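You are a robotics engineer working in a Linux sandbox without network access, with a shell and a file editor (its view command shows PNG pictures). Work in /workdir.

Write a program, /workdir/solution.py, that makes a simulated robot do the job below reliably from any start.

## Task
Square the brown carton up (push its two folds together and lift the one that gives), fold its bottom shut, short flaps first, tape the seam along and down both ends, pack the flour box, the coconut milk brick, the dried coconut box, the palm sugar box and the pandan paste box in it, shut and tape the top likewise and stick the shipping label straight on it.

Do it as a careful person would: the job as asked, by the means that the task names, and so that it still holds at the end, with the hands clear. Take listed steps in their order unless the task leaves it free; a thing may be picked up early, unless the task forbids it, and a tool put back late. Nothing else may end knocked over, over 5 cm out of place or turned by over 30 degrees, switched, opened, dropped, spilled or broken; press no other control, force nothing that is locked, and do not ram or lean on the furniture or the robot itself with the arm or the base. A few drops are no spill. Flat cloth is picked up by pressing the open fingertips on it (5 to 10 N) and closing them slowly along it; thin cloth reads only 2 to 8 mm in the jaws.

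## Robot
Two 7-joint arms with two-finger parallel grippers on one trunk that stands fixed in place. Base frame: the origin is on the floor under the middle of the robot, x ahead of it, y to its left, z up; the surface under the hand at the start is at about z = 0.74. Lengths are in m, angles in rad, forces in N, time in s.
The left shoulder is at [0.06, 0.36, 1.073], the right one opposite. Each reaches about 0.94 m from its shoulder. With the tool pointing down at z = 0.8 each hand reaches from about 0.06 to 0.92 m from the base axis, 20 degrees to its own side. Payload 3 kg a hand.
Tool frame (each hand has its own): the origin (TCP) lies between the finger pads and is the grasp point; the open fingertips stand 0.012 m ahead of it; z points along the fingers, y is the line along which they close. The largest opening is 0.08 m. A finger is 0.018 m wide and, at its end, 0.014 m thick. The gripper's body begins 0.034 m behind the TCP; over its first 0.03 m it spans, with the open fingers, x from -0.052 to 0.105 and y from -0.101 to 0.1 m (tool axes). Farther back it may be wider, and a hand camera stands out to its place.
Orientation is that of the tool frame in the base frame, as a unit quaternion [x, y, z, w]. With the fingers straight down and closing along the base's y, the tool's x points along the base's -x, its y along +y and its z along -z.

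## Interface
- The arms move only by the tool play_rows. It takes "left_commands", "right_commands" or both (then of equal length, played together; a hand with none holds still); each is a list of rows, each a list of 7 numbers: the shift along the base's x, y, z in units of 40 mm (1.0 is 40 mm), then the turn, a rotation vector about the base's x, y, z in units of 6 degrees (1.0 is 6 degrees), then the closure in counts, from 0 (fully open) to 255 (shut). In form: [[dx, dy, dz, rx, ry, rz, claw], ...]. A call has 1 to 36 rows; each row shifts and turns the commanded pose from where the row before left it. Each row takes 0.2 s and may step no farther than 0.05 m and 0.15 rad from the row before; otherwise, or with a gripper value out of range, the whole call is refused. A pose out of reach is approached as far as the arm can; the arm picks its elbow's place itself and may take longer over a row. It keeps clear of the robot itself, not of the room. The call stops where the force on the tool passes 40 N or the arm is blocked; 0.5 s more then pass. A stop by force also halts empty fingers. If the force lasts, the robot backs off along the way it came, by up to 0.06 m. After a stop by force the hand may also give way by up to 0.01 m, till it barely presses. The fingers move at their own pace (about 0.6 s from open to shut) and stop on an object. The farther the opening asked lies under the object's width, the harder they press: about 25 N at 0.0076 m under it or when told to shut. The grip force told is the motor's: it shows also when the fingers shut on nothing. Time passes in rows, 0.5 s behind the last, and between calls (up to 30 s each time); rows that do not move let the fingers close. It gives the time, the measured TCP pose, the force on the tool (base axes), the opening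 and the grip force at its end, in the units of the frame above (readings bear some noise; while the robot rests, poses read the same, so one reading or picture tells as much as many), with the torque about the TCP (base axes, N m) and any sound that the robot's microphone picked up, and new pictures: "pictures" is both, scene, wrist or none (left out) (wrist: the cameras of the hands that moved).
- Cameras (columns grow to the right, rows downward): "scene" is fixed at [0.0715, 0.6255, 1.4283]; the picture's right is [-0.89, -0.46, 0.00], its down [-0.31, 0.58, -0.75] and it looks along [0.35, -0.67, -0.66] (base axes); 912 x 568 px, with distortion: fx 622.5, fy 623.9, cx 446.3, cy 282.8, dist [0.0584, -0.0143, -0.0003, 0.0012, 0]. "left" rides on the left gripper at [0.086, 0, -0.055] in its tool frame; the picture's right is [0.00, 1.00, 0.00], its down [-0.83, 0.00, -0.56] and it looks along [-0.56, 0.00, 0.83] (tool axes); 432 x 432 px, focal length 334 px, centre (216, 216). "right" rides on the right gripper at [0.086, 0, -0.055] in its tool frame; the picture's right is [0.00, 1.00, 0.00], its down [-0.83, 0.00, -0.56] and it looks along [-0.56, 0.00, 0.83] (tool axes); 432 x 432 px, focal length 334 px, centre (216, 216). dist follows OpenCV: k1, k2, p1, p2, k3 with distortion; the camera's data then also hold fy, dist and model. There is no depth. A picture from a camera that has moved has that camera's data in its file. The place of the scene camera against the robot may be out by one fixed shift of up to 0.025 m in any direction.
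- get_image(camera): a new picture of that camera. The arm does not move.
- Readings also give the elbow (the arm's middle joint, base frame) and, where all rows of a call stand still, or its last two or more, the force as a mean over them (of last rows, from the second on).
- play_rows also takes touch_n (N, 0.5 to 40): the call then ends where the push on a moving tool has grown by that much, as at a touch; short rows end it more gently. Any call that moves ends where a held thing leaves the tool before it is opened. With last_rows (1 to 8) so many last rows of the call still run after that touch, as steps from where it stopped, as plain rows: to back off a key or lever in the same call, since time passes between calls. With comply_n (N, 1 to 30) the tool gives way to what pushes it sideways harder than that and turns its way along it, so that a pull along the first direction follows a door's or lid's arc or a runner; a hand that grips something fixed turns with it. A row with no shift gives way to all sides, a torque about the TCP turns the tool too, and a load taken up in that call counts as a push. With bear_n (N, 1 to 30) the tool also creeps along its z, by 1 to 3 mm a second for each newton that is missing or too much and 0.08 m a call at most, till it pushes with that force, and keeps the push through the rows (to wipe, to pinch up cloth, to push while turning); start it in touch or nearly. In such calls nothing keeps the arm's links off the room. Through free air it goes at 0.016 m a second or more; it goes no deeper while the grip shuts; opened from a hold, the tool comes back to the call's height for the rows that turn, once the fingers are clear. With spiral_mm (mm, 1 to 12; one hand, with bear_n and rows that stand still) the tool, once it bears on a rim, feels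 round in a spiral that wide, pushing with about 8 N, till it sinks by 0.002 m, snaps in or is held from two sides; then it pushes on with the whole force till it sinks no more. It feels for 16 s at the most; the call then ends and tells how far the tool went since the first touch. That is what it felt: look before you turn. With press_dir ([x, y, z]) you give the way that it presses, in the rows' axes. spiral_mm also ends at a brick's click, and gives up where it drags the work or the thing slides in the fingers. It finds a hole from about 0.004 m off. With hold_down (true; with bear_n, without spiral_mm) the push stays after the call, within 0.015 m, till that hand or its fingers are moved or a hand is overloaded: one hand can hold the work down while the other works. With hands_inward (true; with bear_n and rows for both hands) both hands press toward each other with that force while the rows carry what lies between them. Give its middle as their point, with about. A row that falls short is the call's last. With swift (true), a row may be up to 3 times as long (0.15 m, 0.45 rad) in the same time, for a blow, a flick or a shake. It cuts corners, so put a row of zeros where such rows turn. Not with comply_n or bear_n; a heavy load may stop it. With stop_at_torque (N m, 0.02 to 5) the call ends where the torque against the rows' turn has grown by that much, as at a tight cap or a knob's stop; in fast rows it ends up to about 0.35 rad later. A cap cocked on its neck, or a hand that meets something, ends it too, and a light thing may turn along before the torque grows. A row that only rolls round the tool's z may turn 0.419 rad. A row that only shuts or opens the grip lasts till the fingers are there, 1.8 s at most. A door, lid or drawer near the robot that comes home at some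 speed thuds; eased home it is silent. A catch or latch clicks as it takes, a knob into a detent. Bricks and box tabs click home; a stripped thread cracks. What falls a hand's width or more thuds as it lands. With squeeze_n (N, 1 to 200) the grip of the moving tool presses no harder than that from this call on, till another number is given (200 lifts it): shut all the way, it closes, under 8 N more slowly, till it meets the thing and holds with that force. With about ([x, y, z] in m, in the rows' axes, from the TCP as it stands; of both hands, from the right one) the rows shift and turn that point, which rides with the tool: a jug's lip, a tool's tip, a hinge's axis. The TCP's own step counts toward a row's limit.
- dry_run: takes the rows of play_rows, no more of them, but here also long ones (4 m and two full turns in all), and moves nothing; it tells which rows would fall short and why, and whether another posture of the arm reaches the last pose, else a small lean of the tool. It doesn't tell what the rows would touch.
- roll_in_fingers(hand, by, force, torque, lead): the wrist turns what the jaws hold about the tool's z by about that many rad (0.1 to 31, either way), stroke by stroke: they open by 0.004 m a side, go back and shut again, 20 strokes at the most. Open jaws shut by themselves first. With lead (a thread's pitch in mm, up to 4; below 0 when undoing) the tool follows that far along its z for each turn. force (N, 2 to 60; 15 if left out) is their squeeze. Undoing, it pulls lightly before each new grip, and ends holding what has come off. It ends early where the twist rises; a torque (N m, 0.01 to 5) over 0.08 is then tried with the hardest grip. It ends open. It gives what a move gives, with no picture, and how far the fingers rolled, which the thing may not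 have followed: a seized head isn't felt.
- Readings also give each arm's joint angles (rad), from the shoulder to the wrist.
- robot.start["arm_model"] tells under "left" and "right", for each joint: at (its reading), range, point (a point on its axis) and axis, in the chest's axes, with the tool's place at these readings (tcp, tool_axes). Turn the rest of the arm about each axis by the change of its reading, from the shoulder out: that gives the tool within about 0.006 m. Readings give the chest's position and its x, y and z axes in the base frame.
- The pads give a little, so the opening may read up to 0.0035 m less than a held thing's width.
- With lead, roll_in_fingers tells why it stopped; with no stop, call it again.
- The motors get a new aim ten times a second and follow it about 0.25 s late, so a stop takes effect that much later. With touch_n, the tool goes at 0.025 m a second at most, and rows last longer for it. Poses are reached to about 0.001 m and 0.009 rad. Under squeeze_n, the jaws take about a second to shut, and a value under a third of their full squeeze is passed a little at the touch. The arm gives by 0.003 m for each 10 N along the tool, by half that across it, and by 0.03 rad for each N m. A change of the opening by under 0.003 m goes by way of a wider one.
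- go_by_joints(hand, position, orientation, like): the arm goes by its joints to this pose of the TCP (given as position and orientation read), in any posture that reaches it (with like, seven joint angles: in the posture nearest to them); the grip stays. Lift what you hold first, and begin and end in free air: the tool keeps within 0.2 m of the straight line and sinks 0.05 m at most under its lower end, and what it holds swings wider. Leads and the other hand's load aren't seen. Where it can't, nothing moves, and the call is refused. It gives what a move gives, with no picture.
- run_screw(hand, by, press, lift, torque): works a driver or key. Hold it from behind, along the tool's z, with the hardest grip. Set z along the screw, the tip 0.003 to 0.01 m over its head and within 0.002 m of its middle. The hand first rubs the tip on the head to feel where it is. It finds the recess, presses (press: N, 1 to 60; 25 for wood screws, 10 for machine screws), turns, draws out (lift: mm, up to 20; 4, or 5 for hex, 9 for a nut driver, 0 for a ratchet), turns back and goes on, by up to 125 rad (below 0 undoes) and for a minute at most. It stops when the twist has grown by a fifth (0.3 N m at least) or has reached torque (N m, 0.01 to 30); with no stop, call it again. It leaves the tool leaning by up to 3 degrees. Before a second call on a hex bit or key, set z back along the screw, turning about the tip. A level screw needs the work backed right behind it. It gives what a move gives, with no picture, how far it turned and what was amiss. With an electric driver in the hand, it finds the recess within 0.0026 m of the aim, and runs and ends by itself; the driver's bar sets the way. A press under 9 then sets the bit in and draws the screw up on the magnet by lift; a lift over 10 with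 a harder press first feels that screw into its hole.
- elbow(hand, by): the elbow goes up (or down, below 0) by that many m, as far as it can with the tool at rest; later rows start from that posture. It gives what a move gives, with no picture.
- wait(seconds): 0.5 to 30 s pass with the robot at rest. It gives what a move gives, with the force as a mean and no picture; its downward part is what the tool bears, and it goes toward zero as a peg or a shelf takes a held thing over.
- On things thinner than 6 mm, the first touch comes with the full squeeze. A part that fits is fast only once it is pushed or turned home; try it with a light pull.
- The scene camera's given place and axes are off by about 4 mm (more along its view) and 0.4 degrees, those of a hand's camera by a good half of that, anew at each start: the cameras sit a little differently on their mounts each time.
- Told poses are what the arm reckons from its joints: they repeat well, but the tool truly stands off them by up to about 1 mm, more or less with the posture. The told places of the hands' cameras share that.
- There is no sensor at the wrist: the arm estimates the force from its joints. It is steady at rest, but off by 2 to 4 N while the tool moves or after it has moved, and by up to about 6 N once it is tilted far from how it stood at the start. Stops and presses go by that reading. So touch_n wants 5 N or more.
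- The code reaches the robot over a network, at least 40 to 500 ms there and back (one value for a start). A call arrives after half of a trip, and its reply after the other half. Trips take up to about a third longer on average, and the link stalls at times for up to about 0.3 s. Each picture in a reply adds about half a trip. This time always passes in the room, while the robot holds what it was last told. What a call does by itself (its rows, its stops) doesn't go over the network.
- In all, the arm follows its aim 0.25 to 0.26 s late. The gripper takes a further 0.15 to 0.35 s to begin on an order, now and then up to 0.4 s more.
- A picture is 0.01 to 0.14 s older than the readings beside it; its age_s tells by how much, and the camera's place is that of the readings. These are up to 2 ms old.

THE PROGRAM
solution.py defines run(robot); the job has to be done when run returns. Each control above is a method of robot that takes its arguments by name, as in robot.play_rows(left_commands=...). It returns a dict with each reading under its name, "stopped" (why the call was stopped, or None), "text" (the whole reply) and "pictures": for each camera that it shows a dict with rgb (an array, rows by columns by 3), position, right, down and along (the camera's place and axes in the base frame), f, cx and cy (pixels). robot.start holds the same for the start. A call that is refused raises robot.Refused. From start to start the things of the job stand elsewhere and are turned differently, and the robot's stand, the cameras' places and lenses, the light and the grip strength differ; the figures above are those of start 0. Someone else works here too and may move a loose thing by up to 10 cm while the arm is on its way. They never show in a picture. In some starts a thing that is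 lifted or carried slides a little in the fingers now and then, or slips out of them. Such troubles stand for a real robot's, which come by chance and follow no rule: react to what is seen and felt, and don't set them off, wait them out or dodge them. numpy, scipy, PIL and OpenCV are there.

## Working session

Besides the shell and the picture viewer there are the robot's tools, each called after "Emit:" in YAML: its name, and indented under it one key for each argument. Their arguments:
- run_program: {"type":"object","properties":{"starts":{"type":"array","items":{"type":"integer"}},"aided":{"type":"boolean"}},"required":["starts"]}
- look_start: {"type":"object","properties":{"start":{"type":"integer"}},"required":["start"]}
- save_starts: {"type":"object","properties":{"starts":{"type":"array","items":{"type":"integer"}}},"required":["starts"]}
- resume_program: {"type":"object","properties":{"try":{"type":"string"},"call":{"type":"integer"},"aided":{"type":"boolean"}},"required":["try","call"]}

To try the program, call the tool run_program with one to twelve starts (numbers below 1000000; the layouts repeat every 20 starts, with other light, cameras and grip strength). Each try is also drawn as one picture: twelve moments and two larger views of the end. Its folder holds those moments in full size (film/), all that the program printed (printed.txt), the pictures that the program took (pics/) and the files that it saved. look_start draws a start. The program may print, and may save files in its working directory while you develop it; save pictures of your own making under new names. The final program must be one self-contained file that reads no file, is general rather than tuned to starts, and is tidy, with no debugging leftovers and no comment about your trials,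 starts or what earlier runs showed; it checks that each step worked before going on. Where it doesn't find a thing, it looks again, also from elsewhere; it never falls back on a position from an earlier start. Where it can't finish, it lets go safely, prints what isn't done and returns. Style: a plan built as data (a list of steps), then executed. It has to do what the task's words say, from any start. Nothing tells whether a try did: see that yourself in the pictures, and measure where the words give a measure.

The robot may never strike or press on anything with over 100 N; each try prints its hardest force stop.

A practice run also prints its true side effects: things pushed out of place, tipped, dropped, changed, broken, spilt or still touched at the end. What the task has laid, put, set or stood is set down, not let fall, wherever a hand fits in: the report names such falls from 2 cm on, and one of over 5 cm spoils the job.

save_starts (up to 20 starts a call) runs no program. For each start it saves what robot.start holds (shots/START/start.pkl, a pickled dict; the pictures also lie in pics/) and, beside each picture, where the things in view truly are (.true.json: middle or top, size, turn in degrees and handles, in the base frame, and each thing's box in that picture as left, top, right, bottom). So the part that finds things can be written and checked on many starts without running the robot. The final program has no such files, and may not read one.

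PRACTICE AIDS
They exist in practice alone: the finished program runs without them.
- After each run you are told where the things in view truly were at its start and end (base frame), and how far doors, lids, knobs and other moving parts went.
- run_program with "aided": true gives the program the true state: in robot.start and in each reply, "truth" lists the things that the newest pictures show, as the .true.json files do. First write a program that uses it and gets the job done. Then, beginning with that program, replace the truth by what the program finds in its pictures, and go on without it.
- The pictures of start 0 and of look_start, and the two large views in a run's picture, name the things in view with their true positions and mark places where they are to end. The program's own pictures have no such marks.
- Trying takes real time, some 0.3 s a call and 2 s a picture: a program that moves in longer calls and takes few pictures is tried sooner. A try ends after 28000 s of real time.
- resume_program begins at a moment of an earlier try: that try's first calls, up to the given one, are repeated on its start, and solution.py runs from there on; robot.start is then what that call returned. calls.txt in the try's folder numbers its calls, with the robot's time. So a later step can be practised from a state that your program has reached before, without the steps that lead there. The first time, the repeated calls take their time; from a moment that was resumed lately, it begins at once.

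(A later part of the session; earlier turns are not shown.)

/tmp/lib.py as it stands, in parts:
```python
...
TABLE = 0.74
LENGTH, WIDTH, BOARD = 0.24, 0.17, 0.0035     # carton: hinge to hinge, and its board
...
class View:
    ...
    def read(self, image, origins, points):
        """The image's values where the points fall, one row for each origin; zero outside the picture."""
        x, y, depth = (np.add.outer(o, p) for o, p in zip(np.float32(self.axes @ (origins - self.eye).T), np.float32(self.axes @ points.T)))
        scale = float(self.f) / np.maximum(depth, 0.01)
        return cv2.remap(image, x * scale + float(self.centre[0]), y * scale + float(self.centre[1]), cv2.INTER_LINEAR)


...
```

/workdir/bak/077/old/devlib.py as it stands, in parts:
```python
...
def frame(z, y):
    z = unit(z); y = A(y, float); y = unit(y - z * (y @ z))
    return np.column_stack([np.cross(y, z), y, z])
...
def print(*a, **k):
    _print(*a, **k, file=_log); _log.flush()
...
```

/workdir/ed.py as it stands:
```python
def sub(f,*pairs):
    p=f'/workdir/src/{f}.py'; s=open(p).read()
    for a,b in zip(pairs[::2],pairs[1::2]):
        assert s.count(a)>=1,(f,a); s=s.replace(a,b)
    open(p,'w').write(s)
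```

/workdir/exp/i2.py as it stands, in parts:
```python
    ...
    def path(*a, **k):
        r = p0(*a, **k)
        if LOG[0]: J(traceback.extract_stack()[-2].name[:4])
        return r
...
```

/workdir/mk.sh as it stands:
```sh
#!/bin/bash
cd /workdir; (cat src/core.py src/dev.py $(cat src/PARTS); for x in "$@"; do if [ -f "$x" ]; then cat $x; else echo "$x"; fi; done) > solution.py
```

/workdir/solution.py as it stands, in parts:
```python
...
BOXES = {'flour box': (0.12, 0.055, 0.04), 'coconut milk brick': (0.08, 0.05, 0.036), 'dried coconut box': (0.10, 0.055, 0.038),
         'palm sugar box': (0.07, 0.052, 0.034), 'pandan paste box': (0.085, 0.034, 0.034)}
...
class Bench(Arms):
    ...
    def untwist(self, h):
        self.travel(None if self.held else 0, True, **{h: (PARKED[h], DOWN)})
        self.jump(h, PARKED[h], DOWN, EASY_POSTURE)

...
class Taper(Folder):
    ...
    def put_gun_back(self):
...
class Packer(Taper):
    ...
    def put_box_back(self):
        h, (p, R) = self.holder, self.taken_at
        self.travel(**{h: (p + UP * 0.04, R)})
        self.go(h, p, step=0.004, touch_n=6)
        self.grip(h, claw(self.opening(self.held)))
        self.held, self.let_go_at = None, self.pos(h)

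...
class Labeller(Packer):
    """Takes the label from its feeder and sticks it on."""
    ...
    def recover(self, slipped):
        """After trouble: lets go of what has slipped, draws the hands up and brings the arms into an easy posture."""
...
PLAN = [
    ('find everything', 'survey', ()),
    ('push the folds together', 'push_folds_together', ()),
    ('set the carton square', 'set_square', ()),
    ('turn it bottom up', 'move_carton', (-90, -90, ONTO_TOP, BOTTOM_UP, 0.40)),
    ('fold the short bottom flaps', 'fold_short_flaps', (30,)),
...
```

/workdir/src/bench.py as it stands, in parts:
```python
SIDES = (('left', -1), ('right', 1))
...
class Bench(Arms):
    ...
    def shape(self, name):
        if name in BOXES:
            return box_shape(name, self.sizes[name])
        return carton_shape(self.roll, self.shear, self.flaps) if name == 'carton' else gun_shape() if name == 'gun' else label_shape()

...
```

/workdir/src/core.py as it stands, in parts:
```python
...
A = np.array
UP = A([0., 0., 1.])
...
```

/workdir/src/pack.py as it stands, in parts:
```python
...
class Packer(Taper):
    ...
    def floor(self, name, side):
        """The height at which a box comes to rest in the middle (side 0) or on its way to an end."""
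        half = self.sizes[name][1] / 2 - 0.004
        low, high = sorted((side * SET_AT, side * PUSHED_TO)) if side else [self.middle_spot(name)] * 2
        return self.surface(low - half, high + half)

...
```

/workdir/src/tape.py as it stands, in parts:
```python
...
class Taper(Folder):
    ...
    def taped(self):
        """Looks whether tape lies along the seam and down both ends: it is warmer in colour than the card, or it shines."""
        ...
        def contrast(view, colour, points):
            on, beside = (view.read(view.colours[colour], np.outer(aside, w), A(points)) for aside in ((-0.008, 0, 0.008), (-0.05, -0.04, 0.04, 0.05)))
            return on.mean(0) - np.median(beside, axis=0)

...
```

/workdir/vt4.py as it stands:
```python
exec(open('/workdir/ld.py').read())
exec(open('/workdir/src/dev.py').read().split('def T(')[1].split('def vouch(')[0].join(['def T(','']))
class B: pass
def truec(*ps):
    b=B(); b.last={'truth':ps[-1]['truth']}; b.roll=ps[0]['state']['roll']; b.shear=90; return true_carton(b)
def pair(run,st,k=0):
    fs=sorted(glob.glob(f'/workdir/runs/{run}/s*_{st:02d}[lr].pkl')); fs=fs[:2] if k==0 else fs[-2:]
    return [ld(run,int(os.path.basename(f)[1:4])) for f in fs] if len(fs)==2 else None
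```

```bash
cd /workdir && python3 - <<'EOF'
from ed import sub
sub('tape', '''        def contrast(view, colour, points):
            on, beside = (view.read(view.colours[colour], np.outer(aside, w), A(points)) for aside in ((-0.008, 0, 0.008), (-0.05, -0.04, 0.04, 0.05)))
            return on.mean(0) - np.median(beside, axis=0)

        ends = [contrast(view, 'warmth', [top + s * u * (LENGTH / 2 + BOARD) - UP * down for down in (0.012, 0.03, 0.046)])
                for view, (_, s) in zip(views, SIDES)]
        seam = np.max([contrast(view, colour, [top + u * along for along in np.linspace(-0.105, 0.105, 11)])
                       for view in views for colour in ('warmth', 'light')], axis=0)
''', '''        def contrast(view, points):
            on, beside = (A([view.read(view.colours[colour], np.outer(aside, w), A(points)) for colour in ('warmth', 'light')])
                          for aside in ((-0.008, 0, 0.008), (-0.05, -0.04, 0.04, 0.05)))
            return np.max(on.mean(1) - np.median(beside, axis=1), axis=0)

        ends = [contrast(view, [top + s * u * (LENGTH / 2 + BOARD) - UP * down for down in (0.012, 0.03, 0.046)]) for view, (_, s) in zip(views, SIDES)]
        seam = np.max([contrast(view, [top + u * along for along in np.linspace(-0.105, 0.105, 11)]) for view in views], axis=0)
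''', 'return np.min(ends) > 0.1 and', 'return np.min(ends) > 0.15 and')
sub('pack', '''        floors = {round(self.floor(name, side), 2): self.floor(name, side) for side in (0, -1, 1)}.values()
''', '''        levels = [TABLE + 1.5 * BOARD, *(top for *_, top in self.packed.values()), *(self.floor(name, side) for side in (0, -1, 1))]
        floors = {round((level - TABLE) / 0.02): level for level in levels}.values()
''')
EOF
cat ld.py | cut -c1-250
python3 - <<'EOF'
exec(open('/workdir/vt4.py').read())
import re
src=''.join(open(f'/workdir/src/{n}.py').read() for n in 'core consts vision bench carton tape pack label'.split())
G={'note':lambda *a: print(*a,end=' '),'f3':lambda v,n=0:' '.join(f'{x:.0f}' for x in v)}; exec(src,G)
for run in sorted(glob.glob('/workdir/runs/077_start*')):
    run=os.path.basename(run)
    for st in (7,21):
        for k in (0,1):
            pr=pair(run,st,k)
            ps=[x if isinstance(x,dict) else x[0] for x in pr]
            b=G['Labeller'].__new__(G['Labeller']); vars(b).update(ps[-1]['state'])
            views=[]
            for p,h in zip(ps,('left','right')):
                views.append(G['View'](p,list(b.offsets[h])+[],False))
            b.places['carton']=G['fit'](views,b.shape('carton'),b.places['carton'],0.02,6,0.004)[0]
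            b.measure_carton=lambda: views
            print(run[4:],st,k,end=''); print(b.taped())
EOF
```

```text
import pickle,glob,os,time,sys
os.system('cd /workdir; cat src/core.py $(cat src/PARTS) > /tmp/lib.py')
exec(open('/tmp/lib.py').read())
def note(*a): print(*a)
f3 = lambda v, n=0: " ".join(f"{x:.{n}f}" for x in v)
def ld(run,n):
    f=glob.glob(f'/workdir/runs/{run}/s{n:03d}_*.pkl')[0]; p=pickle.load(open(f,'rb')); p['rgb']=cv2.imdecode(p['rgb'],1); p['h']=HANDS[f[-5]=='r']; return p
def vw(p): return View(p,list(p['state']['offsets'][p['h']]),False)
def draw(p,*items):
    im=np.ascontiguousarray(p['rgb'][...,::-1]); v=vw(p)
    for shape,place in items:
        R=turn(UP,place[3]); pts=shape.points[shape.in_sight((v.eye-place[:3])@R)]@R.T+place[:3]
        for x,y in v.project(pts): cv2.circle(im,(int(round(x)),int(round(y))),1,(0,255,0),-1)
    return im
def sheet(ims,cols=3,scale=1):
    ims=[i if i.ndim==3 else np.dstack([i]*3) for i in ims]; ims+=[np.zeros_like(ims[0])]*(-len(ims)%cols)
    m=np.vstack([np.hstack(ims[i:i+cols]) for i in range(0,len(ims),cols)]); cv2.imwrite('/workdir/pics/m.png',cv2.resize(m,None,fx=scale,fy=scale,interpolation=cv2.INTER_AREA))
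start11 7 0   taped 2 1 1 | 22 2 1 -0 11 -1 -10 -1 1 2 101 | -0 0 1 False
start11 7 1   taped 72 77 74 | 74 74 73 71 70 69 71 76 79 83 84 | 71 68 67 True
start11 21 0   taped 1 1 18 | 3 6 7 6 15 -24 -49 2 1 0 33 | 2 3 35 False
start11 21 1   taped 67 88 85 | 66 65 67 68 70 70 66 73 79 84 86 | 68 71 68 True
start12 7 0   taped 0 0 1 | 17 8 7 2 14 -8 16 3 4 1 82 | 1 1 1 False
start12 7 1   taped 67 65 62 | 46 49 49 47 45 45 53 60 68 78 85 | 73 69 68 True
start12 21 0   taped 0 4 52 | 17 10 10 9 51 -35 -40 16 17 7 4 | 1 1 31 False
start12 21 1   taped 82 84 83 | 45 42 50 52 52 53 52 53 63 76 84 | 64 69 67 True
start17 7 0   taped 0 -0 0 | 28 1 0 -1 8 0 -9 -1 -0 0 85 | 1 0 1 False
start17 7 1   taped 71 73 69 | 64 70 68 60 59 59 61 69 76 80 85 | 54 51 50 True
start17 21 0   taped 8 5 8 | 2 8 11 7 5 -29 -21 5 3 1 21 | 0 1 24 False
start17 21 1   taped 73 92 91 | 59 58 56 56 59 63 69 76 83 86 90 | 63 64 62 True
start24 7 0   taped 2 1 4 | 14 2 2 1 19 -1 -8 -2 -0 3 83 | -0 -1 -0 False
start24 7 1   taped 61 61 56 | 56 61 65 68 67 65 65 69 74 78 81 | 77 74 68 True
start24 21 0   taped 3 2 4 | -0 2 3 0 28 -24 -6 -2 -1 -1 47 | 1 0 25 False
start24 21 1   taped 64 68 65 | 68 68 67 68 65 66 69 74 77 79 80 | 62 67 64 True
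start40 7 0   taped 4 0 0 | 30 2 0 -1 0 4 -9 1 2 2 121 | 1 1 1 False
start40 7 1   taped 66 76 75 | 71 72 75 73 70 69 71 74 78 82 86 | 61 57 56 True
start40 21 0   taped 7 4 4 | 16 1 0 -1 -4 -9 16 1 2 2 38 | 1 1 28 False
start40 21 1   taped 53 82 82 | 72 71 69 69 70 73 77 80 84 87 90 | 61 63 61 True
start41 7 0   taped 4 3 4 | 33 1 0 -1 14 -3 -10 0 1 1 110 | -0 -0 -0 False
start41 7 1   taped 72 78 78 | 69 72 74 71 64 64 65 70 76 82 89 | 70 68 67 True
start41 21 0   taped 8 5 7 | 11 1 2 0 22 -29 -19 3 4 5 12 | 1 3 32 False
start41 21 1   taped 78 81 81 | 67 64 58 56 58 64 69 74 81 83 88 | 75 70 69 True
start42 7 0   taped 0 0 2 | 25 4 4 2 5 -1 -1 1 1 0 95 | 0 -0 1 False
start42 7 1   taped 57 58 58 | 67 69 69 68 67 65 66 70 76 81 84 | 60 68 62 True
start42 21 0   taped 5 4 23 | 0 3 4 2 -15 20 20 3 4 1 16 | 2 0 22 False
start42 21 1   taped 73 87 85 | 65 65 65 64 66 69 71 76 82 87 89 | 64 64 62 True
start43 7 0   taped 8 2 3 | 34 2 1 -1 -3 4 -3 1 1 -0 77 | -0 0 0 False
start43 7 1   taped 58 65 61 | 52 52 51 50 50 53 59 65 72 78 82 | 68 65 62 True
start43 21 0   taped 5 3 13 | 1 4 5 4 4 26 -0 4 4 0 0 | 4 0 9 False
start43 21 1   taped 55 84 84 | 54 51 49 49 52 64 72 71 79 82 86 | 64 63 62 True
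start45 7 0   taped 1 1 1 | 22 1 2 1 9 5 -7 1 0 1 86 | 2 0 1 False
start45 7 1   taped 60 62 59 | 65 63 60 61 60 58 60 64 70 76 80 | 77 73 69 True
start45 21 0   taped 7 5 15 | 2 5 6 9 14 -26 -33 6 5 4 15 | 2 1 28 False
start45 21 1   taped 73 81 79 | 47 43 46 51 53 56 60 61 71 78 83 | 69 67 66 True
start49 7 0   taped 4 4 5 | 35 1 3 0 -12 0 -10 1 1 1 109 | 1 0 -0 False
start49 7 1   taped 63 73 65 | 67 70 72 67 70 69 70 73 80 84 87 | 75 74 72 True
start49 21 0   taped 7 2 5 | 2 3 4 3 14 -33 -9 4 3 1 37 | 1 -0 29 False
start49 21 1   taped 57 87 87 | 71 70 69 66 70 69 73 78 82 87 90 | 72 76 71 True
start53 7 0   taped 2 1 -0 | 25 -0 -1 -2 8 27 -7 -1 -1 5 107 | 0 -0 -0 False
start53 7 1   taped 56 57 56 | 73 73 70 69 71 69 69 70 75 79 78 | 71 69 66 True
start53 21 0   taped 3 2 4 | 1 1 1 -0 34 -16 2 0 -0 -1 78 | 1 0 33 False
start53 21 1   taped 60 80 79 | 71 72 69 69 68 69 69 75 79 82 83 | 72 70 68 True
start59 7 0   taped 3 3 3 | 29 1 1 1 -4 -0 -7 -1 2 1 98 | 10 0 0 False
start59 7 1   taped 67 77 75 | 69 72 72 58 57 60 64 68 77 81 85 | 70 66 64 True
start59 21 0   taped 7 4 15 | 2 6 5 7 2 -31 -35 7 5 2 3 | 5 0 14 False
start59 21 1   taped 62 85 83 | 69 66 64 63 64 65 69 74 81 85 88 | 72 68 66 True
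```

```bash
cd /workdir && python3 - <<'EOF'
from ed import sub
sub('label', '''            print('The label has stuck askew.')

    def park(self):
''', '''            print('The label has stuck askew.')


class Worker(Labeller):
    """All the skills, and what is done between and after the steps."""

    def park(self):
''', '''                    self.untwist(h)
                    waiting.remove(h)
''', '''                    self.untwist(h)
                    waiting.remove(h)

    def give_up(self):
        """Puts down what is still held and takes the hands away."""
        for _ in range(2):
            try:
                if self.held == 'gun':
                    self.put_gun_back()
                elif self.held in BOXES:
                    self.put_box_back()
                return self.park()
            except (Trouble, self.robot.Refused) as trouble:
                self.recover(isinstance(trouble, Slipped))
''')
sub('plan', 'ATTEMPTS = 4', 'ATTEMPTS = 5', 'Labeller(robot)', 'Worker(robot)', '''            return  #dev
''', '''            worker.give_up()
''')
EOF
cat > fin.sh <<'EOF'
#!/bin/bash
cd /workdir; (cat src/head.py src/core.py $(cat src/PARTS)) | grep -v '#dev$' > solution.py; cp solution.py final.py
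EOF
chmod +x fin.sh
cat > src/head.py <<'EOF'
"""Sets up a carton, packs five boxes in it, tapes it and labels it, with two arms.

The job is the list PLAN at the end of this file. Each step names a skill of the worker. A skill looks with the hands' cameras
before it acts, checks its result by sight, force or sound, and raises Trouble if it has not worked; it is then tried again.
Lengths are in metres, angles in degrees and forces in newtons. A pose is (position, rotation matrix) in the base frame.
"""
EOF
./fin.sh; wc solution.py; python3 -m pyflakes solution.py 2>&1 | head; awk '{print length}' solution.py | sort -n | tail -5 | tr '\n' ' '; awk 'length>140' solution.py | wc -l
python3 - <<'EOF'
import ast, builtins, re, collections
src=open('/workdir/solution.py').read(); t=ast.parse(src)
import symtable
G={}; exec(src,G)
def walk(st):
    for s in st.get_symbols():
        if s.is_global() and s.is_referenced() and s.get_name() not in G and not hasattr(builtins,s.get_name()): print('undefined',s.get_name(),st.get_name())
        if st.get_type()=='function' and s.is_local() and not s.is_referenced() and s.get_name()!='_' and s.get_name()!='self':
            free=any(s.get_name() in c.get_frees() for c in st.get_children() if c.get_type()=='function')
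            if not free: print('unused local',s.get_name(),st.get_name())
    for c in st.get_children(): walk(c)
walk(symtable.symtable(src,'s','exec'))
words=collections.Counter(re.findall(r'\w+',src))
names=set(G)|{n for c in G['Worker'].__mro__[:-1] for n in vars(c)}|set(re.findall(r'self\.(\w+)',src))
print([n for n in names if words[n]==1 and not n.startswith('__')])
EOF
```

```text
 1663 11705 88607 solution.py
python3.13: No module named pyflakes
153 154 156 157 175 22
unused local .0 genexpr
unused local i _interpolate
unused local .0 genexpr
unused local .0 genexpr
unused local .0 genexpr
unused local centre ring
unused local radius ring
unused local centre rectangle
unused local length rectangle
unused local width rectangle
unused local centre spread
unused local rim spread
unused local ys spread
unused local .0 genexpr
unused local row likeness
unused local side table_edge
unused local x table_edge
unused local z carton_shape
unused local opening hand_hull
unused local across wrist_hull
unused local x wrist_yaw
unused local y wrist_yaw
unused local without blocks
unused local points room_by_carton
unused local yaw room_by_carton
unused local size room_by_carton
unused local .0 genexpr
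unused local .0 genexpr
unused local closure travel
unused local swing search
unused local score search
unused local u measure_carton
unused local over measure_carton
unused local .0 genexpr
unused local spin clamp
unused local gap clamp
unused local lean clamp
unused local at clamp
unused local .0 genexpr
unused local poses both
unused local reach measure_shear
unused local views measure_shear
unused local score measure_shear
unused local swing push_folds_together
unused local inward hands
unused local up hands
unused local clearing hands
unused local lift swing
unused local a lambda
unused local .0 genexpr
unused local spots lambda
unused local poses move_carton
unused local .0 genexpr
unused local u taped
unused local top taped
unused local contrast taped
unused local s taped
unused local .0 genexpr
unused local aside genexpr
unused local place grasps
unused local size grasps
unused local shifts grasps
unused local rises grasps
unused local .0 genexpr
unused local h plan_shove
unused local .0 genexpr
unused local .0 genexpr
unused local .0 genexpr
unused local .0 genexpr
unused local .0 genexpr
unused local .0 genexpr
unused local .0 genexpr
[]
```

```bash
cd /workdir && ./mk.sh "TRUST=1; LIMIT[:]=[900,2700]" && (echo "LAY=3"; cat mock.py) | python3 - 2>&1 | tail -4; tail -3 /tmp/mock_start3/log.txt | cut -c1-150; ./fin.sh; grep -n "note(\|show(\|vouch\|f3(\|#dev\|open(" solution.py; tail -22 solution.py; mkdir -p bak/078 && cp -r src/* solution.py bak/078/
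```

```text
23 take the hands away #470 t=1232 real=24
   eased left
99 end #473 t=1246 real=24
    ('stick the label on', 'stick_label', ()),
    ('take the hands away', 'park', ()),
]
ATTEMPTS = 5


def run(robot):
    worker = Worker(robot)
    for number, (title, skill, arguments) in enumerate(PLAN):
        for attempt in range(ATTEMPTS):
            worker.troubled = attempt > 0
            try:
                worker.ease()
                getattr(worker, skill)(*arguments)
                break
            except (Trouble, robot.Refused) as trouble:
                print(f'{title}: {trouble}'.split(';')[0])
                worker.recover(isinstance(trouble, Slipped))
        else:
            worker.give_up()
            print('Not done: ' + '; '.join(step[0] for step in PLAN[number:]))
            return
```

Emit:
run_program:
  starts: [106,107,108,110,114,115,116,118,100,102,103,112]

```text
start 106: the program ran to its end; ended at 1297 s after 474 calls; force stops 0; side effects: none; picture: runs/078_start106/film.png
truly, at the start (base frame, m): brown carton middle [0.433, -0.05, 0.742], turned -90.0 degrees; flour box middle [0.414, 0.133, 0.76], turned 173.0 degrees; brown carton inside top [0.388, -0.05, 0.828], turned -90.0 degrees; coconut milk brick middle [0.299, 0.288, 0.758], turned 44.0 degrees; dried coconut box middle [0.621, -0.005, 0.759], turned -92.0 degrees; palm sugar box middle [0.621, -0.245, 0.757], turned -87.0 degrees; pandan paste box middle [0.406, 0.226, 0.757], turned 31.0 degrees; shipping label middle [0.553, 0.24, 0.815], turned -90.0 degrees; carton leaflet middle [0.782, -0.135, 0.873], turned -90.0 degrees; label feeder middle [0.579, 0.24, 0.777], turned -90.0 degrees; brown carton back top flap middle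 [0.527, -0.22, 0.752], turned to 0.0 degrees (shut 90.0, open 0.0); brown carton right top flap middle [0.523, -0.255, 0.745], turned to -0.0 degrees (shut 90.0, open 0.0); wooden pusher middle [0.453, 0.375, 0.781], turned -90.0 degrees; brown carton back wall middle [0.433, -0.22, 0.752], turned to 178.0 degrees (shut 90.0, open 0.0); brown carton right wall middle [0.433, -0.255, 0.745], turned to 2.0 degrees (shut 90.0, open 0.0); red tape gun middle [0.462, -0.476, 0.769], turned 10.0 degrees
truly, at the end (base frame, m): brown carton middle [0.507, -0.063, 0.792], turned -48.0 degrees; shipping label middle [0.48, -0.099, 0.845], turned -138.0 degrees; wooden pusher middle [0.453, 0.375, 0.781], turned -90.0 degrees; red tape gun middle [0.461, -0.477, 0.769], turned 11.0 degrees; crank handle middle [0.34, 0.426, 0.753], turned 0.0 degrees; brown carton right top flap middle [0.495, -0.18, 0.839], turned to 89.9 degrees (shut 90.0, open 0.0); brown carton back top flap middle [0.41, -0.15, 0.843], turned to 90.0 degrees (shut 90.0, open 0.0); label feeder middle [0.579, 0.24, 0.777], turned -90.0 degrees; brown carton right wall middle [0.523, -0.212, 0.792], turned to 89.9 degrees (shut 90.0, open 0.0); brown carton back wall middle [0.377, -0.179, 0.792], turned to 90.1 degrees (shut 90.0, open 0.0); thumb nut middle [0.313, 0.523, 0.754], turned 90.0 degrees; brown carton front top flap middle [0.475, -0.092, 0.843], turned to 90.2 degrees (shut 90.0, open 0.0); thumb nut middle [0.313, 0.585, 0.754], turned 90.0 degrees; grater frame middle [0.523, 0.61, 0.812], turned -90.0 degrees; brown carton left top flap middle [0.39, -0.062, 0.839], turned to 89.9 degrees (shut 90.0, open 0.0); brown carton back bottom flap middle [0.41, -0.15, 0.742], turned to 90.0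 degrees (shut 90.0, open 0.0)
truly, parts that move: brown carton back top flap turns from 90 (shut) to 0 (open) degrees: 0 at the start, 0 to 90.3 on the way, 90 at the end; brown carton right top flap turns from 90 (shut) to 0 (open) degrees: -0 at the start, -1.5 to 104 on the way, 89.9 at the end; brown carton back wall turns from 90 (shut) to 0 (open) degrees: 178 at the start, 46.9 to 178 on the way, 90.1 at the end; brown carton right wall turns from 90 (shut) to 0 (open) degrees: 2 at the start, 2 to 133.1 on the way, 89.9 at the end; brown carton back bottom flap turns from 90 (shut) to 0 (open) degrees: 0 at the start, 0 to 90.3 on the way, 90 at the end; brown carton left wall turns from 90 (shut) to 0 (open) degrees: 2 at the start, 2 to 118.7 on the way, 89.9 at the end; brown carton front bottom flap turns from 90 (shut) to 0 (open) degrees: 0 at the start, 0 to 90.3 on the way, 90 at the end; brown carton left bottom flap turns from 90 (shut) to 0 (open) degrees: 0 at the start, 0 to 111.9 on the way, 89.7 at the end

start 107: the program ran to its end; ended at 1763 s after 626 calls; force stops 0; side effects: none; picture: runs/078_start107/film.png
truly, at the start (base frame, m): brown carton middle [0.433, -0.049, 0.742], turned -93.0 degrees; flour box middle [0.463, 0.167, 0.76], turned 174.0 degrees; brown carton inside top [0.388, -0.046, 0.828], turned -93.0 degrees; coconut milk brick middle [0.472, 0.273, 0.758], turned 147.0 degrees; dried coconut box middle [0.663, -0.008, 0.759], turned -99.0 degrees; palm sugar box middle [0.662, -0.243, 0.757], turned -94.0 degrees; pandan paste box middle [0.644, 0.097, 0.757], turned -15.0 degrees; shipping label middle [0.619, 0.264, 0.815], turned -105.0 degrees; wooden pusher middle [0.503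, 0.375, 0.781], turned -90.0 degrees; label feeder middle [0.644, 0.258, 0.777], turned -105.0 degrees; brown carton back top flap middle [0.519, -0.223, 0.752], turned to 0.0 degrees (shut 90.0, open 0.0); carton leaflet middle [0.827, -0.112, 0.873], turned -89.0 degrees; brown carton back wall middle [0.425, -0.218, 0.752], turned to 178.0 degrees (shut 90.0, open 0.0); brown carton front top flap middle [0.527, -0.053, 0.742], turned to 0.0 degrees (shut 90.0, open 0.0); brown carton left top flap middle [0.525, -0.018, 0.749], turned to 0.0 degrees (shut 90.0, open 0.0); grater frame middle [0.573, 0.61, 0.812], turned -90.0 degrees
truly, at the end (base frame, m): brown carton middle [0.548, -0.063, 0.792], turned -49.0 degrees; shipping label middle [0.52, -0.099, 0.845], turned -139.0 degrees; wooden pusher middle [0.503, 0.375, 0.781], turned -90.0 degrees; red tape gun middle [0.519, -0.473, 0.769], turned 12.0 degrees; brown carton right top flap middle [0.534, -0.18, 0.839], turned to 89.9 degrees (shut 90.0, open 0.0); brown carton back top flap middle [0.449, -0.15, 0.843], turned to 89.9 degrees (shut 90.0, open 0.0); brown carton back wall middle [0.417, -0.178, 0.792], turned to 90.0 degrees (shut 90.0, open 0.0); brown carton right wall middle [0.563, -0.212, 0.792], turned to 90.0 degrees (shut 90.0, open 0.0); label feeder middle [0.644, 0.258, 0.777], turned -105.0 degrees; brown carton front top flap middle [0.515, -0.092, 0.843], turned to 90.2 degrees (shut 90.0, open 0.0); brown carton left top flap middle [0.43, -0.062, 0.839], turned to 89.9 degrees (shut 90.0, open 0.0); red checked napkin middle [0.505, -0.714, 0.763], its own corners [[0.505, -0.619, 0.741], [0.605, -0.677, 0.741], [0.535, -0.764, 0.744], [0.415, -0.698, 0.741]], 19% lying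 open
truly, parts that move: brown carton back top flap turns from 90 (shut) to 0 (open) degrees: 0 at the start, 0 to 90.3 on the way, 89.9 at the end; brown carton back wall turns from 90 (shut) to 0 (open) degrees: 178 at the start, 47.2 to 178 on the way, 90 at the end; brown carton front top flap turns from 90 (shut) to 0 (open) degrees: 0 at the start, -0.9 to 90.3 on the way, 90.2 at the end; brown carton left top flap turns from 90 (shut) to 0 (open) degrees: 0 at the start, 0 to 101.5 on the way, 89.9 at the end; brown carton back bottom flap turns from 90 (shut) to 0 (open) degrees: 0 at the start, 0 to 90.3 on the way, 90 at the end; brown carton left wall turns from 90 (shut) to 0 (open) degrees: 2 at the start, 2 to 132.8 on the way, 90 at the end; brown carton front bottom flap turns from 90 (shut) to 0 (open) degrees: 0 at the start, 0 to 90.3 on the way, 90 at the end; brown carton left bottom flap turns from 90 (shut) to 0 (open) degrees: 0 at the start, 0 to 111.4 on the way, 89.7 at the end
pack the flour box: stopped in row 16 (left hand): the held thing left the tool
pack the dried coconut box: the fingers have missed the dried coconut box
pack the dried coconut box: something is in the way of the dried coconut box
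tape the top: the tape has not stuck all along

start 108: the program ran to its end; ended at 1183 s after 429 calls; force stops 1, the hardest at 44 N; side effects: none; picture: runs/078_start108/film.png
truly, at the start (base frame, m): brown carton middle [0.583, -0.1, 0.742], turned -90.0 degrees; flour box middle [0.577, 0.158, 0.76], turned 115.0 degrees; brown carton inside top [0.538, -0.1, 0.828], turned -90.0 degrees; coconut milk brick middle [0.461, 0.242, 0.758], turned 30.0 degrees; dried coconut box middle [0.771, -0.055, 0.759], turned -92.0 degrees; palm sugar box middle [0.771, -0.295, 0.757], turned -87.0 degrees; pandan paste box middle [0.711, 0.087, 0.757], turned -15.0 degrees; shipping label middle [0.703, 0.19, 0.815], turned -90.0 degrees; wooden pusher middle [0.603, 0.325, 0.781], turned -90.0 degrees; label feeder middle [0.729, 0.19, 0.777], turned -90.0 degrees; brown carton back wall middle [0.583, -0.27, 0.752], turned to 178.0 degrees (shut 90.0, open 0.0); brown carton back bottom flap middle [0.489, -0.27, 0.752], turned to 0.0 degrees (shut 90.0, open 0.0); crank handle middle [0.491, 0.376, 0.753], turned 0.0 degrees; brown carton right bottom flap middle [0.493, -0.305, 0.745], turned to -0.0 degrees (shut 90.0, open 0.0); brown carton back top flap middle [0.677, -0.27, 0.752], turned to 0.0 degrees (shut 90.0, open 0.0); red tape gun middle [0.612, -0.526, 0.769], turned 10.0 degrees
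truly, at the end (base frame, m): brown carton middle [0.602, -0.199, 0.792], turned -90.0 degrees; flour box middle [0.532, -0.107, 0.767], turned -180.0 degrees; brown carton inside top [0.515, -0.2, 0.748], turned -90.0 degrees; coconut milk brick middle [0.532, -0.285, 0.765], turned 0.0 degrees; dried coconut box middle [0.771, -0.055, 0.759], turned -92.0 degrees; palm sugar box middle [0.771, -0.295, 0.757], turned -87.0 degrees; pandan paste box middle [0.711, 0.087, 0.757], turned -15.0 degrees; shipping label middle [0.703, 0.19, 0.815], turned -90.0 degrees; brown carton right top flap middle [0.516, -0.322, 0.882], turned to -1.4 degrees (shut 90.0, open 0.0); brown carton back top flap middle [0.429, -0.2, 0.886], turned to 1.2 degrees (shut 90.0, open 0.0); brown carton right wall middle [0.515, -0.321, 0.793], turned to 89.9 degrees (shut 90.0, open 0.0); brown carton front top flap middle [0.602, -0.199, 0.886], turned to -0.4 degrees (shut 90.0, open 0.0); crank handle middle [0.491, 0.376, 0.753], turned 0.0 degrees; brown carton back wall middle [0.428, -0.2, 0.793], turned to 90.1 degrees (shut 90.0, open 0.0); wooden pusher middle [0.603, 0.325, 0.781], turned -90.0 degrees; brown carton right bottom flap middle [0.515, -0.278, 0.746], turned to 89.7 degrees (shut 90.0, open 0.0)
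truly, parts that move: brown carton back wall turns from 90 (shut) to 0 (open) degrees: 178 at the start, 46.9 to 178 on the way, 90.1 at the end; brown carton back bottom flap turns from 90 (shut) to 0 (open) degrees: 0 at the start, -9.3 to 90.3 on the way, 89.9 at the end; brown carton right bottom flap turns from 90 (shut) to 0 (open) degrees: -0 at the start, -0 to 110.6 on the way, 89.7 at the end; brown carton back top flap turns from 90 (shut) to 0 (open) degrees: 0 at the start, 0 to 5.2 on the way, 1.2 at the end; brown carton left bottom flap turns from 90 (shut) to 0 (open) degrees: 0 at the start, 0 to 110.9 on the way, 89.7 at the end; brown carton front bottom flap turns from 90 (shut) to 0 (open) degrees: 0 at the start, -10 to 90.3 on the way, 89.9 at the end; brown carton left top flap turns from 90 (shut) to 0 (open) degrees: 0 at the start, 0 to 0 on the way, -0 at the end; brown carton left wall turns from 90 (shut) to 0 (open) degrees: 2 at the start, 2 to 133.1 on the way, 89.9 at the end
fold the short bottom flaps: stopped in row 4 (left hand): the force on the tool passed its limit at 44 N (the readings are from after the stop)
pack the flour box: something is in the way of the flour box
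pack the flour box: something is in the way of the flour box
pack the flour box: something is in the way of the flour box
pack the dried coconut box: the right hand cannot get there
pack the dried coconut box: the right hand cannot get there
pack the dried coconut box: the right hand cannot get there
pack the dried coconut box: the right hand cannot get there
pack the dried coconut box: the right hand cannot get there
Not done: pack the dried coconut box; pack the palm sugar box; pack the pandan paste box; set it within easy reach; fold the short top flaps; fold the long top flaps; swing it round for the gun; tape the top; stick the label on; take the hands away

start 110: the program ran to its end; ended at 1506 s after 488 calls; force stops 0; side effects: none; picture: runs/078_start110/film.png
truly, at the start (base frame, m): flour box middle [0.35, 0.127, 0.76], turned 179.0 degrees; brown carton inside top [0.338, -0.054, 0.828], turned -79.0 degrees; dried coconut box middle [0.591, 0.019, 0.759], turned -94.0 degrees; palm sugar box middle [0.633, -0.125, 0.757], turned -95.0 degrees; pandan paste box middle [0.496, 0.251, 0.757], turned -80.0 degrees; shipping label middle [0.58, 0.181, 0.815], turned -100.0 degrees; label feeder middle [0.605, 0.176, 0.777], turned -100.0 degrees; wooden pusher middle [0.453, 0.375, 0.781], turned -90.0 degrees; carton leaflet middle [0.783, -0.136, 0.873], turned -90.0 degrees; press leaflet middle [0.792, -0.195, 1.383], turned -90.0 degrees; brown carton back top flap middle [0.507, -0.194, 0.752], turned to 0.0 degrees (shut 90.0, open 0.0); brown carton right top flap middle [0.51, -0.229, 0.745], turned to -0.0 degrees (shut 90.0, open 0.0); brown carton left top flap middle [0.463, 0.006, 0.749], turned to 0.0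 degrees (shut 90.0, open 0.0); brown carton front top flap middle [0.474, -0.027, 0.742], turned to 0.0 degrees (shut 90.0, open 0.0); brown carton back wall middle [0.415, -0.212, 0.752], turned to 178.0 degrees (shut 90.0, open 0.0); brown carton right wall middle [0.422, -0.247, 0.745], turned to 2.0 degrees (shut 90.0, open 0.0)
truly, at the end (base frame, m): brown carton middle [0.508, -0.062, 0.792], turned -49.0 degrees; shipping label middle [0.478, -0.093, 0.845], turned -139.0 degrees; wooden pusher middle [0.453, 0.375, 0.781], turned -90.0 degrees; red tape gun middle [0.492, -0.45, 0.769], turned 18.0 degrees; brown carton right top flap middle [0.494, -0.179, 0.839], turned to 89.9 degrees (shut 90.0, open 0.0); brown carton back top flap middle [0.41, -0.149, 0.843], turned to 89.9 degrees (shut 90.0, open 0.0); brown carton right wall middle [0.523, -0.211, 0.792], turned to 89.8 degrees (shut 90.0, open 0.0); brown carton back wall middle [0.377, -0.177, 0.792], turned to 90.2 degrees (shut 90.0, open 0.0); label feeder middle [0.605, 0.176, 0.777], turned -100.0 degrees; brown carton front top flap middle [0.475, -0.091, 0.843], turned to 90.2 degrees (shut 90.0, open 0.0); grater frame middle [0.523, 0.61, 0.812], turned -90.0 degrees; brown carton left top flap middle [0.391, -0.06, 0.839], turned to 89.9 degrees (shut 90.0, open 0.0); red checked napkin middle [0.455, -0.714, 0.763], its own corners [[0.455, -0.619, 0.741], [0.555, -0.677, 0.741], [0.485, -0.764, 0.744], [0.365, -0.698, 0.741]], 19% lying open; pinned roller middle [0.394, 0.62, 0.763], turned -180.0 degrees
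truly, parts that move: brown carton back top flap turns from 90 (shut) to 0 (open) degrees: 0 at the start, -0.1 to 90.3 on the way, 89.9 at the end; brown carton right top flap turns from 90 (shut) to 0 (open) degrees: -0 at the start, -1.3 to 106.3 on the way, 89.9 at the end; brown carton left top flap turns from 90 (shut) to 0 (open) degrees: 0 at the start, 0 to 102.4 on the way, 89.9 at the end; brown carton front top flap turns from 90 (shut) to 0 (open) degrees: 0 at the start, -1.2 to 90.3 on the way, 90.2 at the end; brown carton back wall turns from 90 (shut) to 0 (open) degrees: 178 at the start, 47 to 178 on the way, 90.2 at the end; brown carton right wall turns from 90 (shut) to 0 (open) degrees: 2 at the start, 2 to 133 on the way, 89.8 at the end; brown carton back bottom flap turns from 90 (shut) to 0 (open) degrees: 0 at the start, -2.2 to 90.3 on the way, 90 at the end; brown carton left wall turns from 90 (shut) to 0 (open) degrees: 2 at the start, 2 to 133 on the way, 89.8 at the end

start 114: the program ran to its end; ended at 1239 s after 463 calls; force stops 0; side effects: none; picture: runs/078_start114/film.png
truly, at the start (base frame, m): brown carton middle [0.464, -0.006, 0.742], turned -79.0 degrees; flour box middle [0.453, 0.178, 0.76], turned 2.0 degrees; brown carton inside top [0.42, -0.015, 0.828], turned -79.0 degrees; coconut milk brick middle [0.459, 0.33, 0.758], turned 8.0 degrees; dried coconut box middle [0.688, 0.101, 0.759], turned -10.0 degrees; palm sugar box middle [0.681, -0.007, 0.757], turned -171.0 degrees; pandan paste box middle [0.561, 0.221, 0.757], turned -71.0 degrees; shipping label middle [0.646, 0.308, 0.815], turned -84.0 degrees; wooden pusher middle [0.553, 0.425, 0.781], turned -90.0 degrees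; label feeder middle [0.672, 0.311, 0.777], turned -84.0 degrees; brown carton back top flap middle [0.589, -0.155, 0.752], turned to 0.0 degrees (shut 90.0, open 0.0); brown carton right top flap middle [0.592, -0.19, 0.745], turned to -0.0 degrees (shut 90.0, open 0.0); crank handle middle [0.441, 0.476, 0.753], turned 0.0 degrees; press leaflet middle [0.892, -0.145, 1.383], turned -90.0 degrees; brown carton back wall middle [0.497, -0.173, 0.752], turned to 178.0 degrees (shut 90.0, open 0.0); carton leaflet middle [0.876, -0.086, 0.873], turned -91.0 degrees
truly, at the end (base frame, m): brown carton middle [0.56, -0.064, 0.792], turned -49.0 degrees; shipping label middle [0.535, -0.101, 0.845], turned -138.0 degrees; red tape gun middle [0.565, -0.409, 0.769], turned 12.0 degrees; wooden pusher middle [0.553, 0.425, 0.781], turned -90.0 degrees; brown carton back top flap middle [0.462, -0.15, 0.843], turned to 89.8 degrees (shut 90.0, open 0.0); brown carton right top flap middle [0.547, -0.18, 0.839], turned to 89.9 degrees (shut 90.0, open 0.0); crank handle middle [0.441, 0.476, 0.753], turned 0.0 degrees; brown carton back wall middle [0.43, -0.179, 0.792], turned to 90.1 degrees (shut 90.0, open 0.0); brown carton right wall middle [0.575, -0.213, 0.792], turned to 89.9 degrees (shut 90.0, open 0.0); thumb nut middle [0.413, 0.573, 0.754], turned 90.0 degrees; brown carton front top flap middle [0.528, -0.092, 0.843], turned to 90.2 degrees (shut 90.0, open 0.0); red checked napkin middle [0.555, -0.664, 0.763], its own corners [[0.555, -0.57, 0.741], [0.655, -0.627, 0.741], [0.584, -0.714, 0.744], [0.464, -0.649, 0.741]], 19% lying open; brown carton left top flap middle [0.443, -0.062, 0.839], turned to 89.9 degrees (shut 90.0, open 0.0); thumb nut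 middle [0.413, 0.635, 0.754], turned 90.0 degrees
truly, parts that move: brown carton back top flap turns from 90 (shut) to 0 (open) degrees: 0 at the start, -0.6 to 90.3 on the way, 89.8 at the end; brown carton right top flap turns from 90 (shut) to 0 (open) degrees: -0 at the start, -1.5 to 104.9 on the way, 89.9 at the end; brown carton back wall turns from 90 (shut) to 0 (open) degrees: 178 at the start, 47.3 to 178 on the way, 90.1 at the end; brown carton back bottom flap turns from 90 (shut) to 0 (open) degrees: 0 at the start, 0 to 90.3 on the way, 90 at the end; brown carton left wall turns from 90 (shut) to 0 (open) degrees: 2 at the start, 2 to 118.9 on the way, 89.9 at the end; brown carton right bottom flap turns from 90 (shut) to 0 (open) degrees: -0 at the start, -0 to 109.6 on the way, 89.7 at the end; brown carton left bottom flap turns from 90 (shut) to 0 (open) degrees: 0 at the start, 0 to 111.6 on the way, 89.7 at the end; brown carton front bottom flap turns from 90 (shut) to 0 (open) degrees: 0 at the start, 0 to 90.3 on the way, 90 at the end
pack the coconut milk brick: something is in the way of the coconut milk brick

start 115: the program ran to its end; ended at 1428 s after 495 calls; force stops 1, the hardest at 40 N; side effects: none; picture: runs/078_start115/film.png
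truly, at the start (base frame, m): flour box middle [0.41, 0.194, 0.76], turned -149.0 degrees; brown carton inside top [0.378, -0.001, 0.828], turned -88.0 degrees; coconut milk brick middle [0.4, 0.323, 0.758], turned -96.0 degrees; dried coconut box middle [0.61, 0.089, 0.759], turned -82.0 degrees; palm sugar box middle [0.668, -0.136, 0.757], turned -88.0 degrees; pandan paste box middle [0.599, 0.252, 0.757], turned 89.0 degrees; shipping label middle [0.688, 0.222, 0.815], turned -88.0 degrees; wooden pusher middle [0.503, 0.425, 0.781], turned -90.0 degrees; crank handle middle [0.39, 0.476, 0.753], turned 0.0 degrees; brown carton back top flap middle [0.522, -0.166, 0.752], turned to 0.0 degrees (shut 90.0, open 0.0); label feeder middle [0.714, 0.223, 0.777], turned -88.0 degrees; brown carton back wall middle [0.428, -0.169, 0.752], turned to 178.0 degrees (shut 90.0, open 0.0); brown carton right top flap middle [0.519, -0.201, 0.745], turned to -0.0 degrees (shut 90.0, open 0.0); brown carton front top flap middle [0.516, 0.004, 0.742], turned to 0.0 degrees (shut 90.0, open 0.0); brown carton left top flap middle [0.511, 0.039, 0.749], turned to 0.0 degrees (shut 90.0, open 0.0); brown carton right wall middle [0.429, -0.204, 0.745], turned to 2.0 degrees (shut 90.0, open 0.0)
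truly, at the end (base frame, m): brown carton middle [0.556, -0.053, 0.792], turned -49.0 degrees; shipping label middle [0.53, -0.091, 0.845], turned -139.0 degrees; red tape gun middle [0.489, -0.377, 0.769], turned 12.0 degrees; brown carton right top flap middle [0.543, -0.17, 0.839], turned to 89.9 degrees (shut 90.0, open 0.0); brown carton back top flap middle [0.458, -0.14, 0.843], turned to 89.9 degrees (shut 90.0, open 0.0); brown carton back wall middle [0.426, -0.168, 0.792], turned to 90.1 degrees (shut 90.0, open 0.0); brown carton right wall middle [0.571, -0.202, 0.792], turned to 89.9 degrees (shut 90.0, open 0.0); red checked napkin middle [0.505, -0.664, 0.763], its own corners [[0.505, -0.569, 0.741], [0.605, -0.627, 0.741], [0.535, -0.714, 0.744], [0.415, -0.648, 0.741]], 19% lying open; brown carton front top flap middle [0.524, -0.082, 0.843], turned to 90.2 degrees (shut 90.0, open 0.0); brown carton left top flap middle [0.439, -0.052, 0.839], turned to 89.9 degrees (shut 90.0, open 0.0)
truly, parts that move: brown carton back top flap turns from 90 (shut) to 0 (open) degrees: 0 at the start, -0.3 to 90.3 on the way, 89.9 at the end; brown carton back wall turns from 90 (shut) to 0 (open) degrees: 178 at the start, 47.5 to 178 on the way, 90.1 at the end; brown carton right top flap turns from 90 (shut) to 0 (open) degrees: -0 at the start, -1.4 to 106.4 on the way, 89.9 at the end; brown carton front top flap turns from 90 (shut) to 0 (open) degrees: 0 at the start, -0.1 to 90.3 on the way, 90.2 at the end; brown carton left top flap turns from 90 (shut) to 0 (open) degrees: 0 at the start, 0 to 103.2 on the way, 89.9 at the end; brown carton right wall turns from 90 (shut) to 0 (open) degrees: 2 at the start, 2 to 132.5 on the way, 89.9 at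 the end; brown carton back bottom flap turns from 90 (shut) to 0 (open) degrees: 0 at the start, 0 to 90.3 on the way, 90 at the end; brown carton left wall turns from 90 (shut) to 0 (open) degrees: 2 at the start, 2 to 118.8 on the way, 89.9 at the end
push the folds together: stopped in row 18 (left hand): the force on the tool passed its limit at 40 N (the readings are from after the stop)

start 116: the program ran to its end; ended at 624 s after 229 calls; force stops 2, the hardest at 50 N; side effects: none; picture: runs/078_start116/film.png
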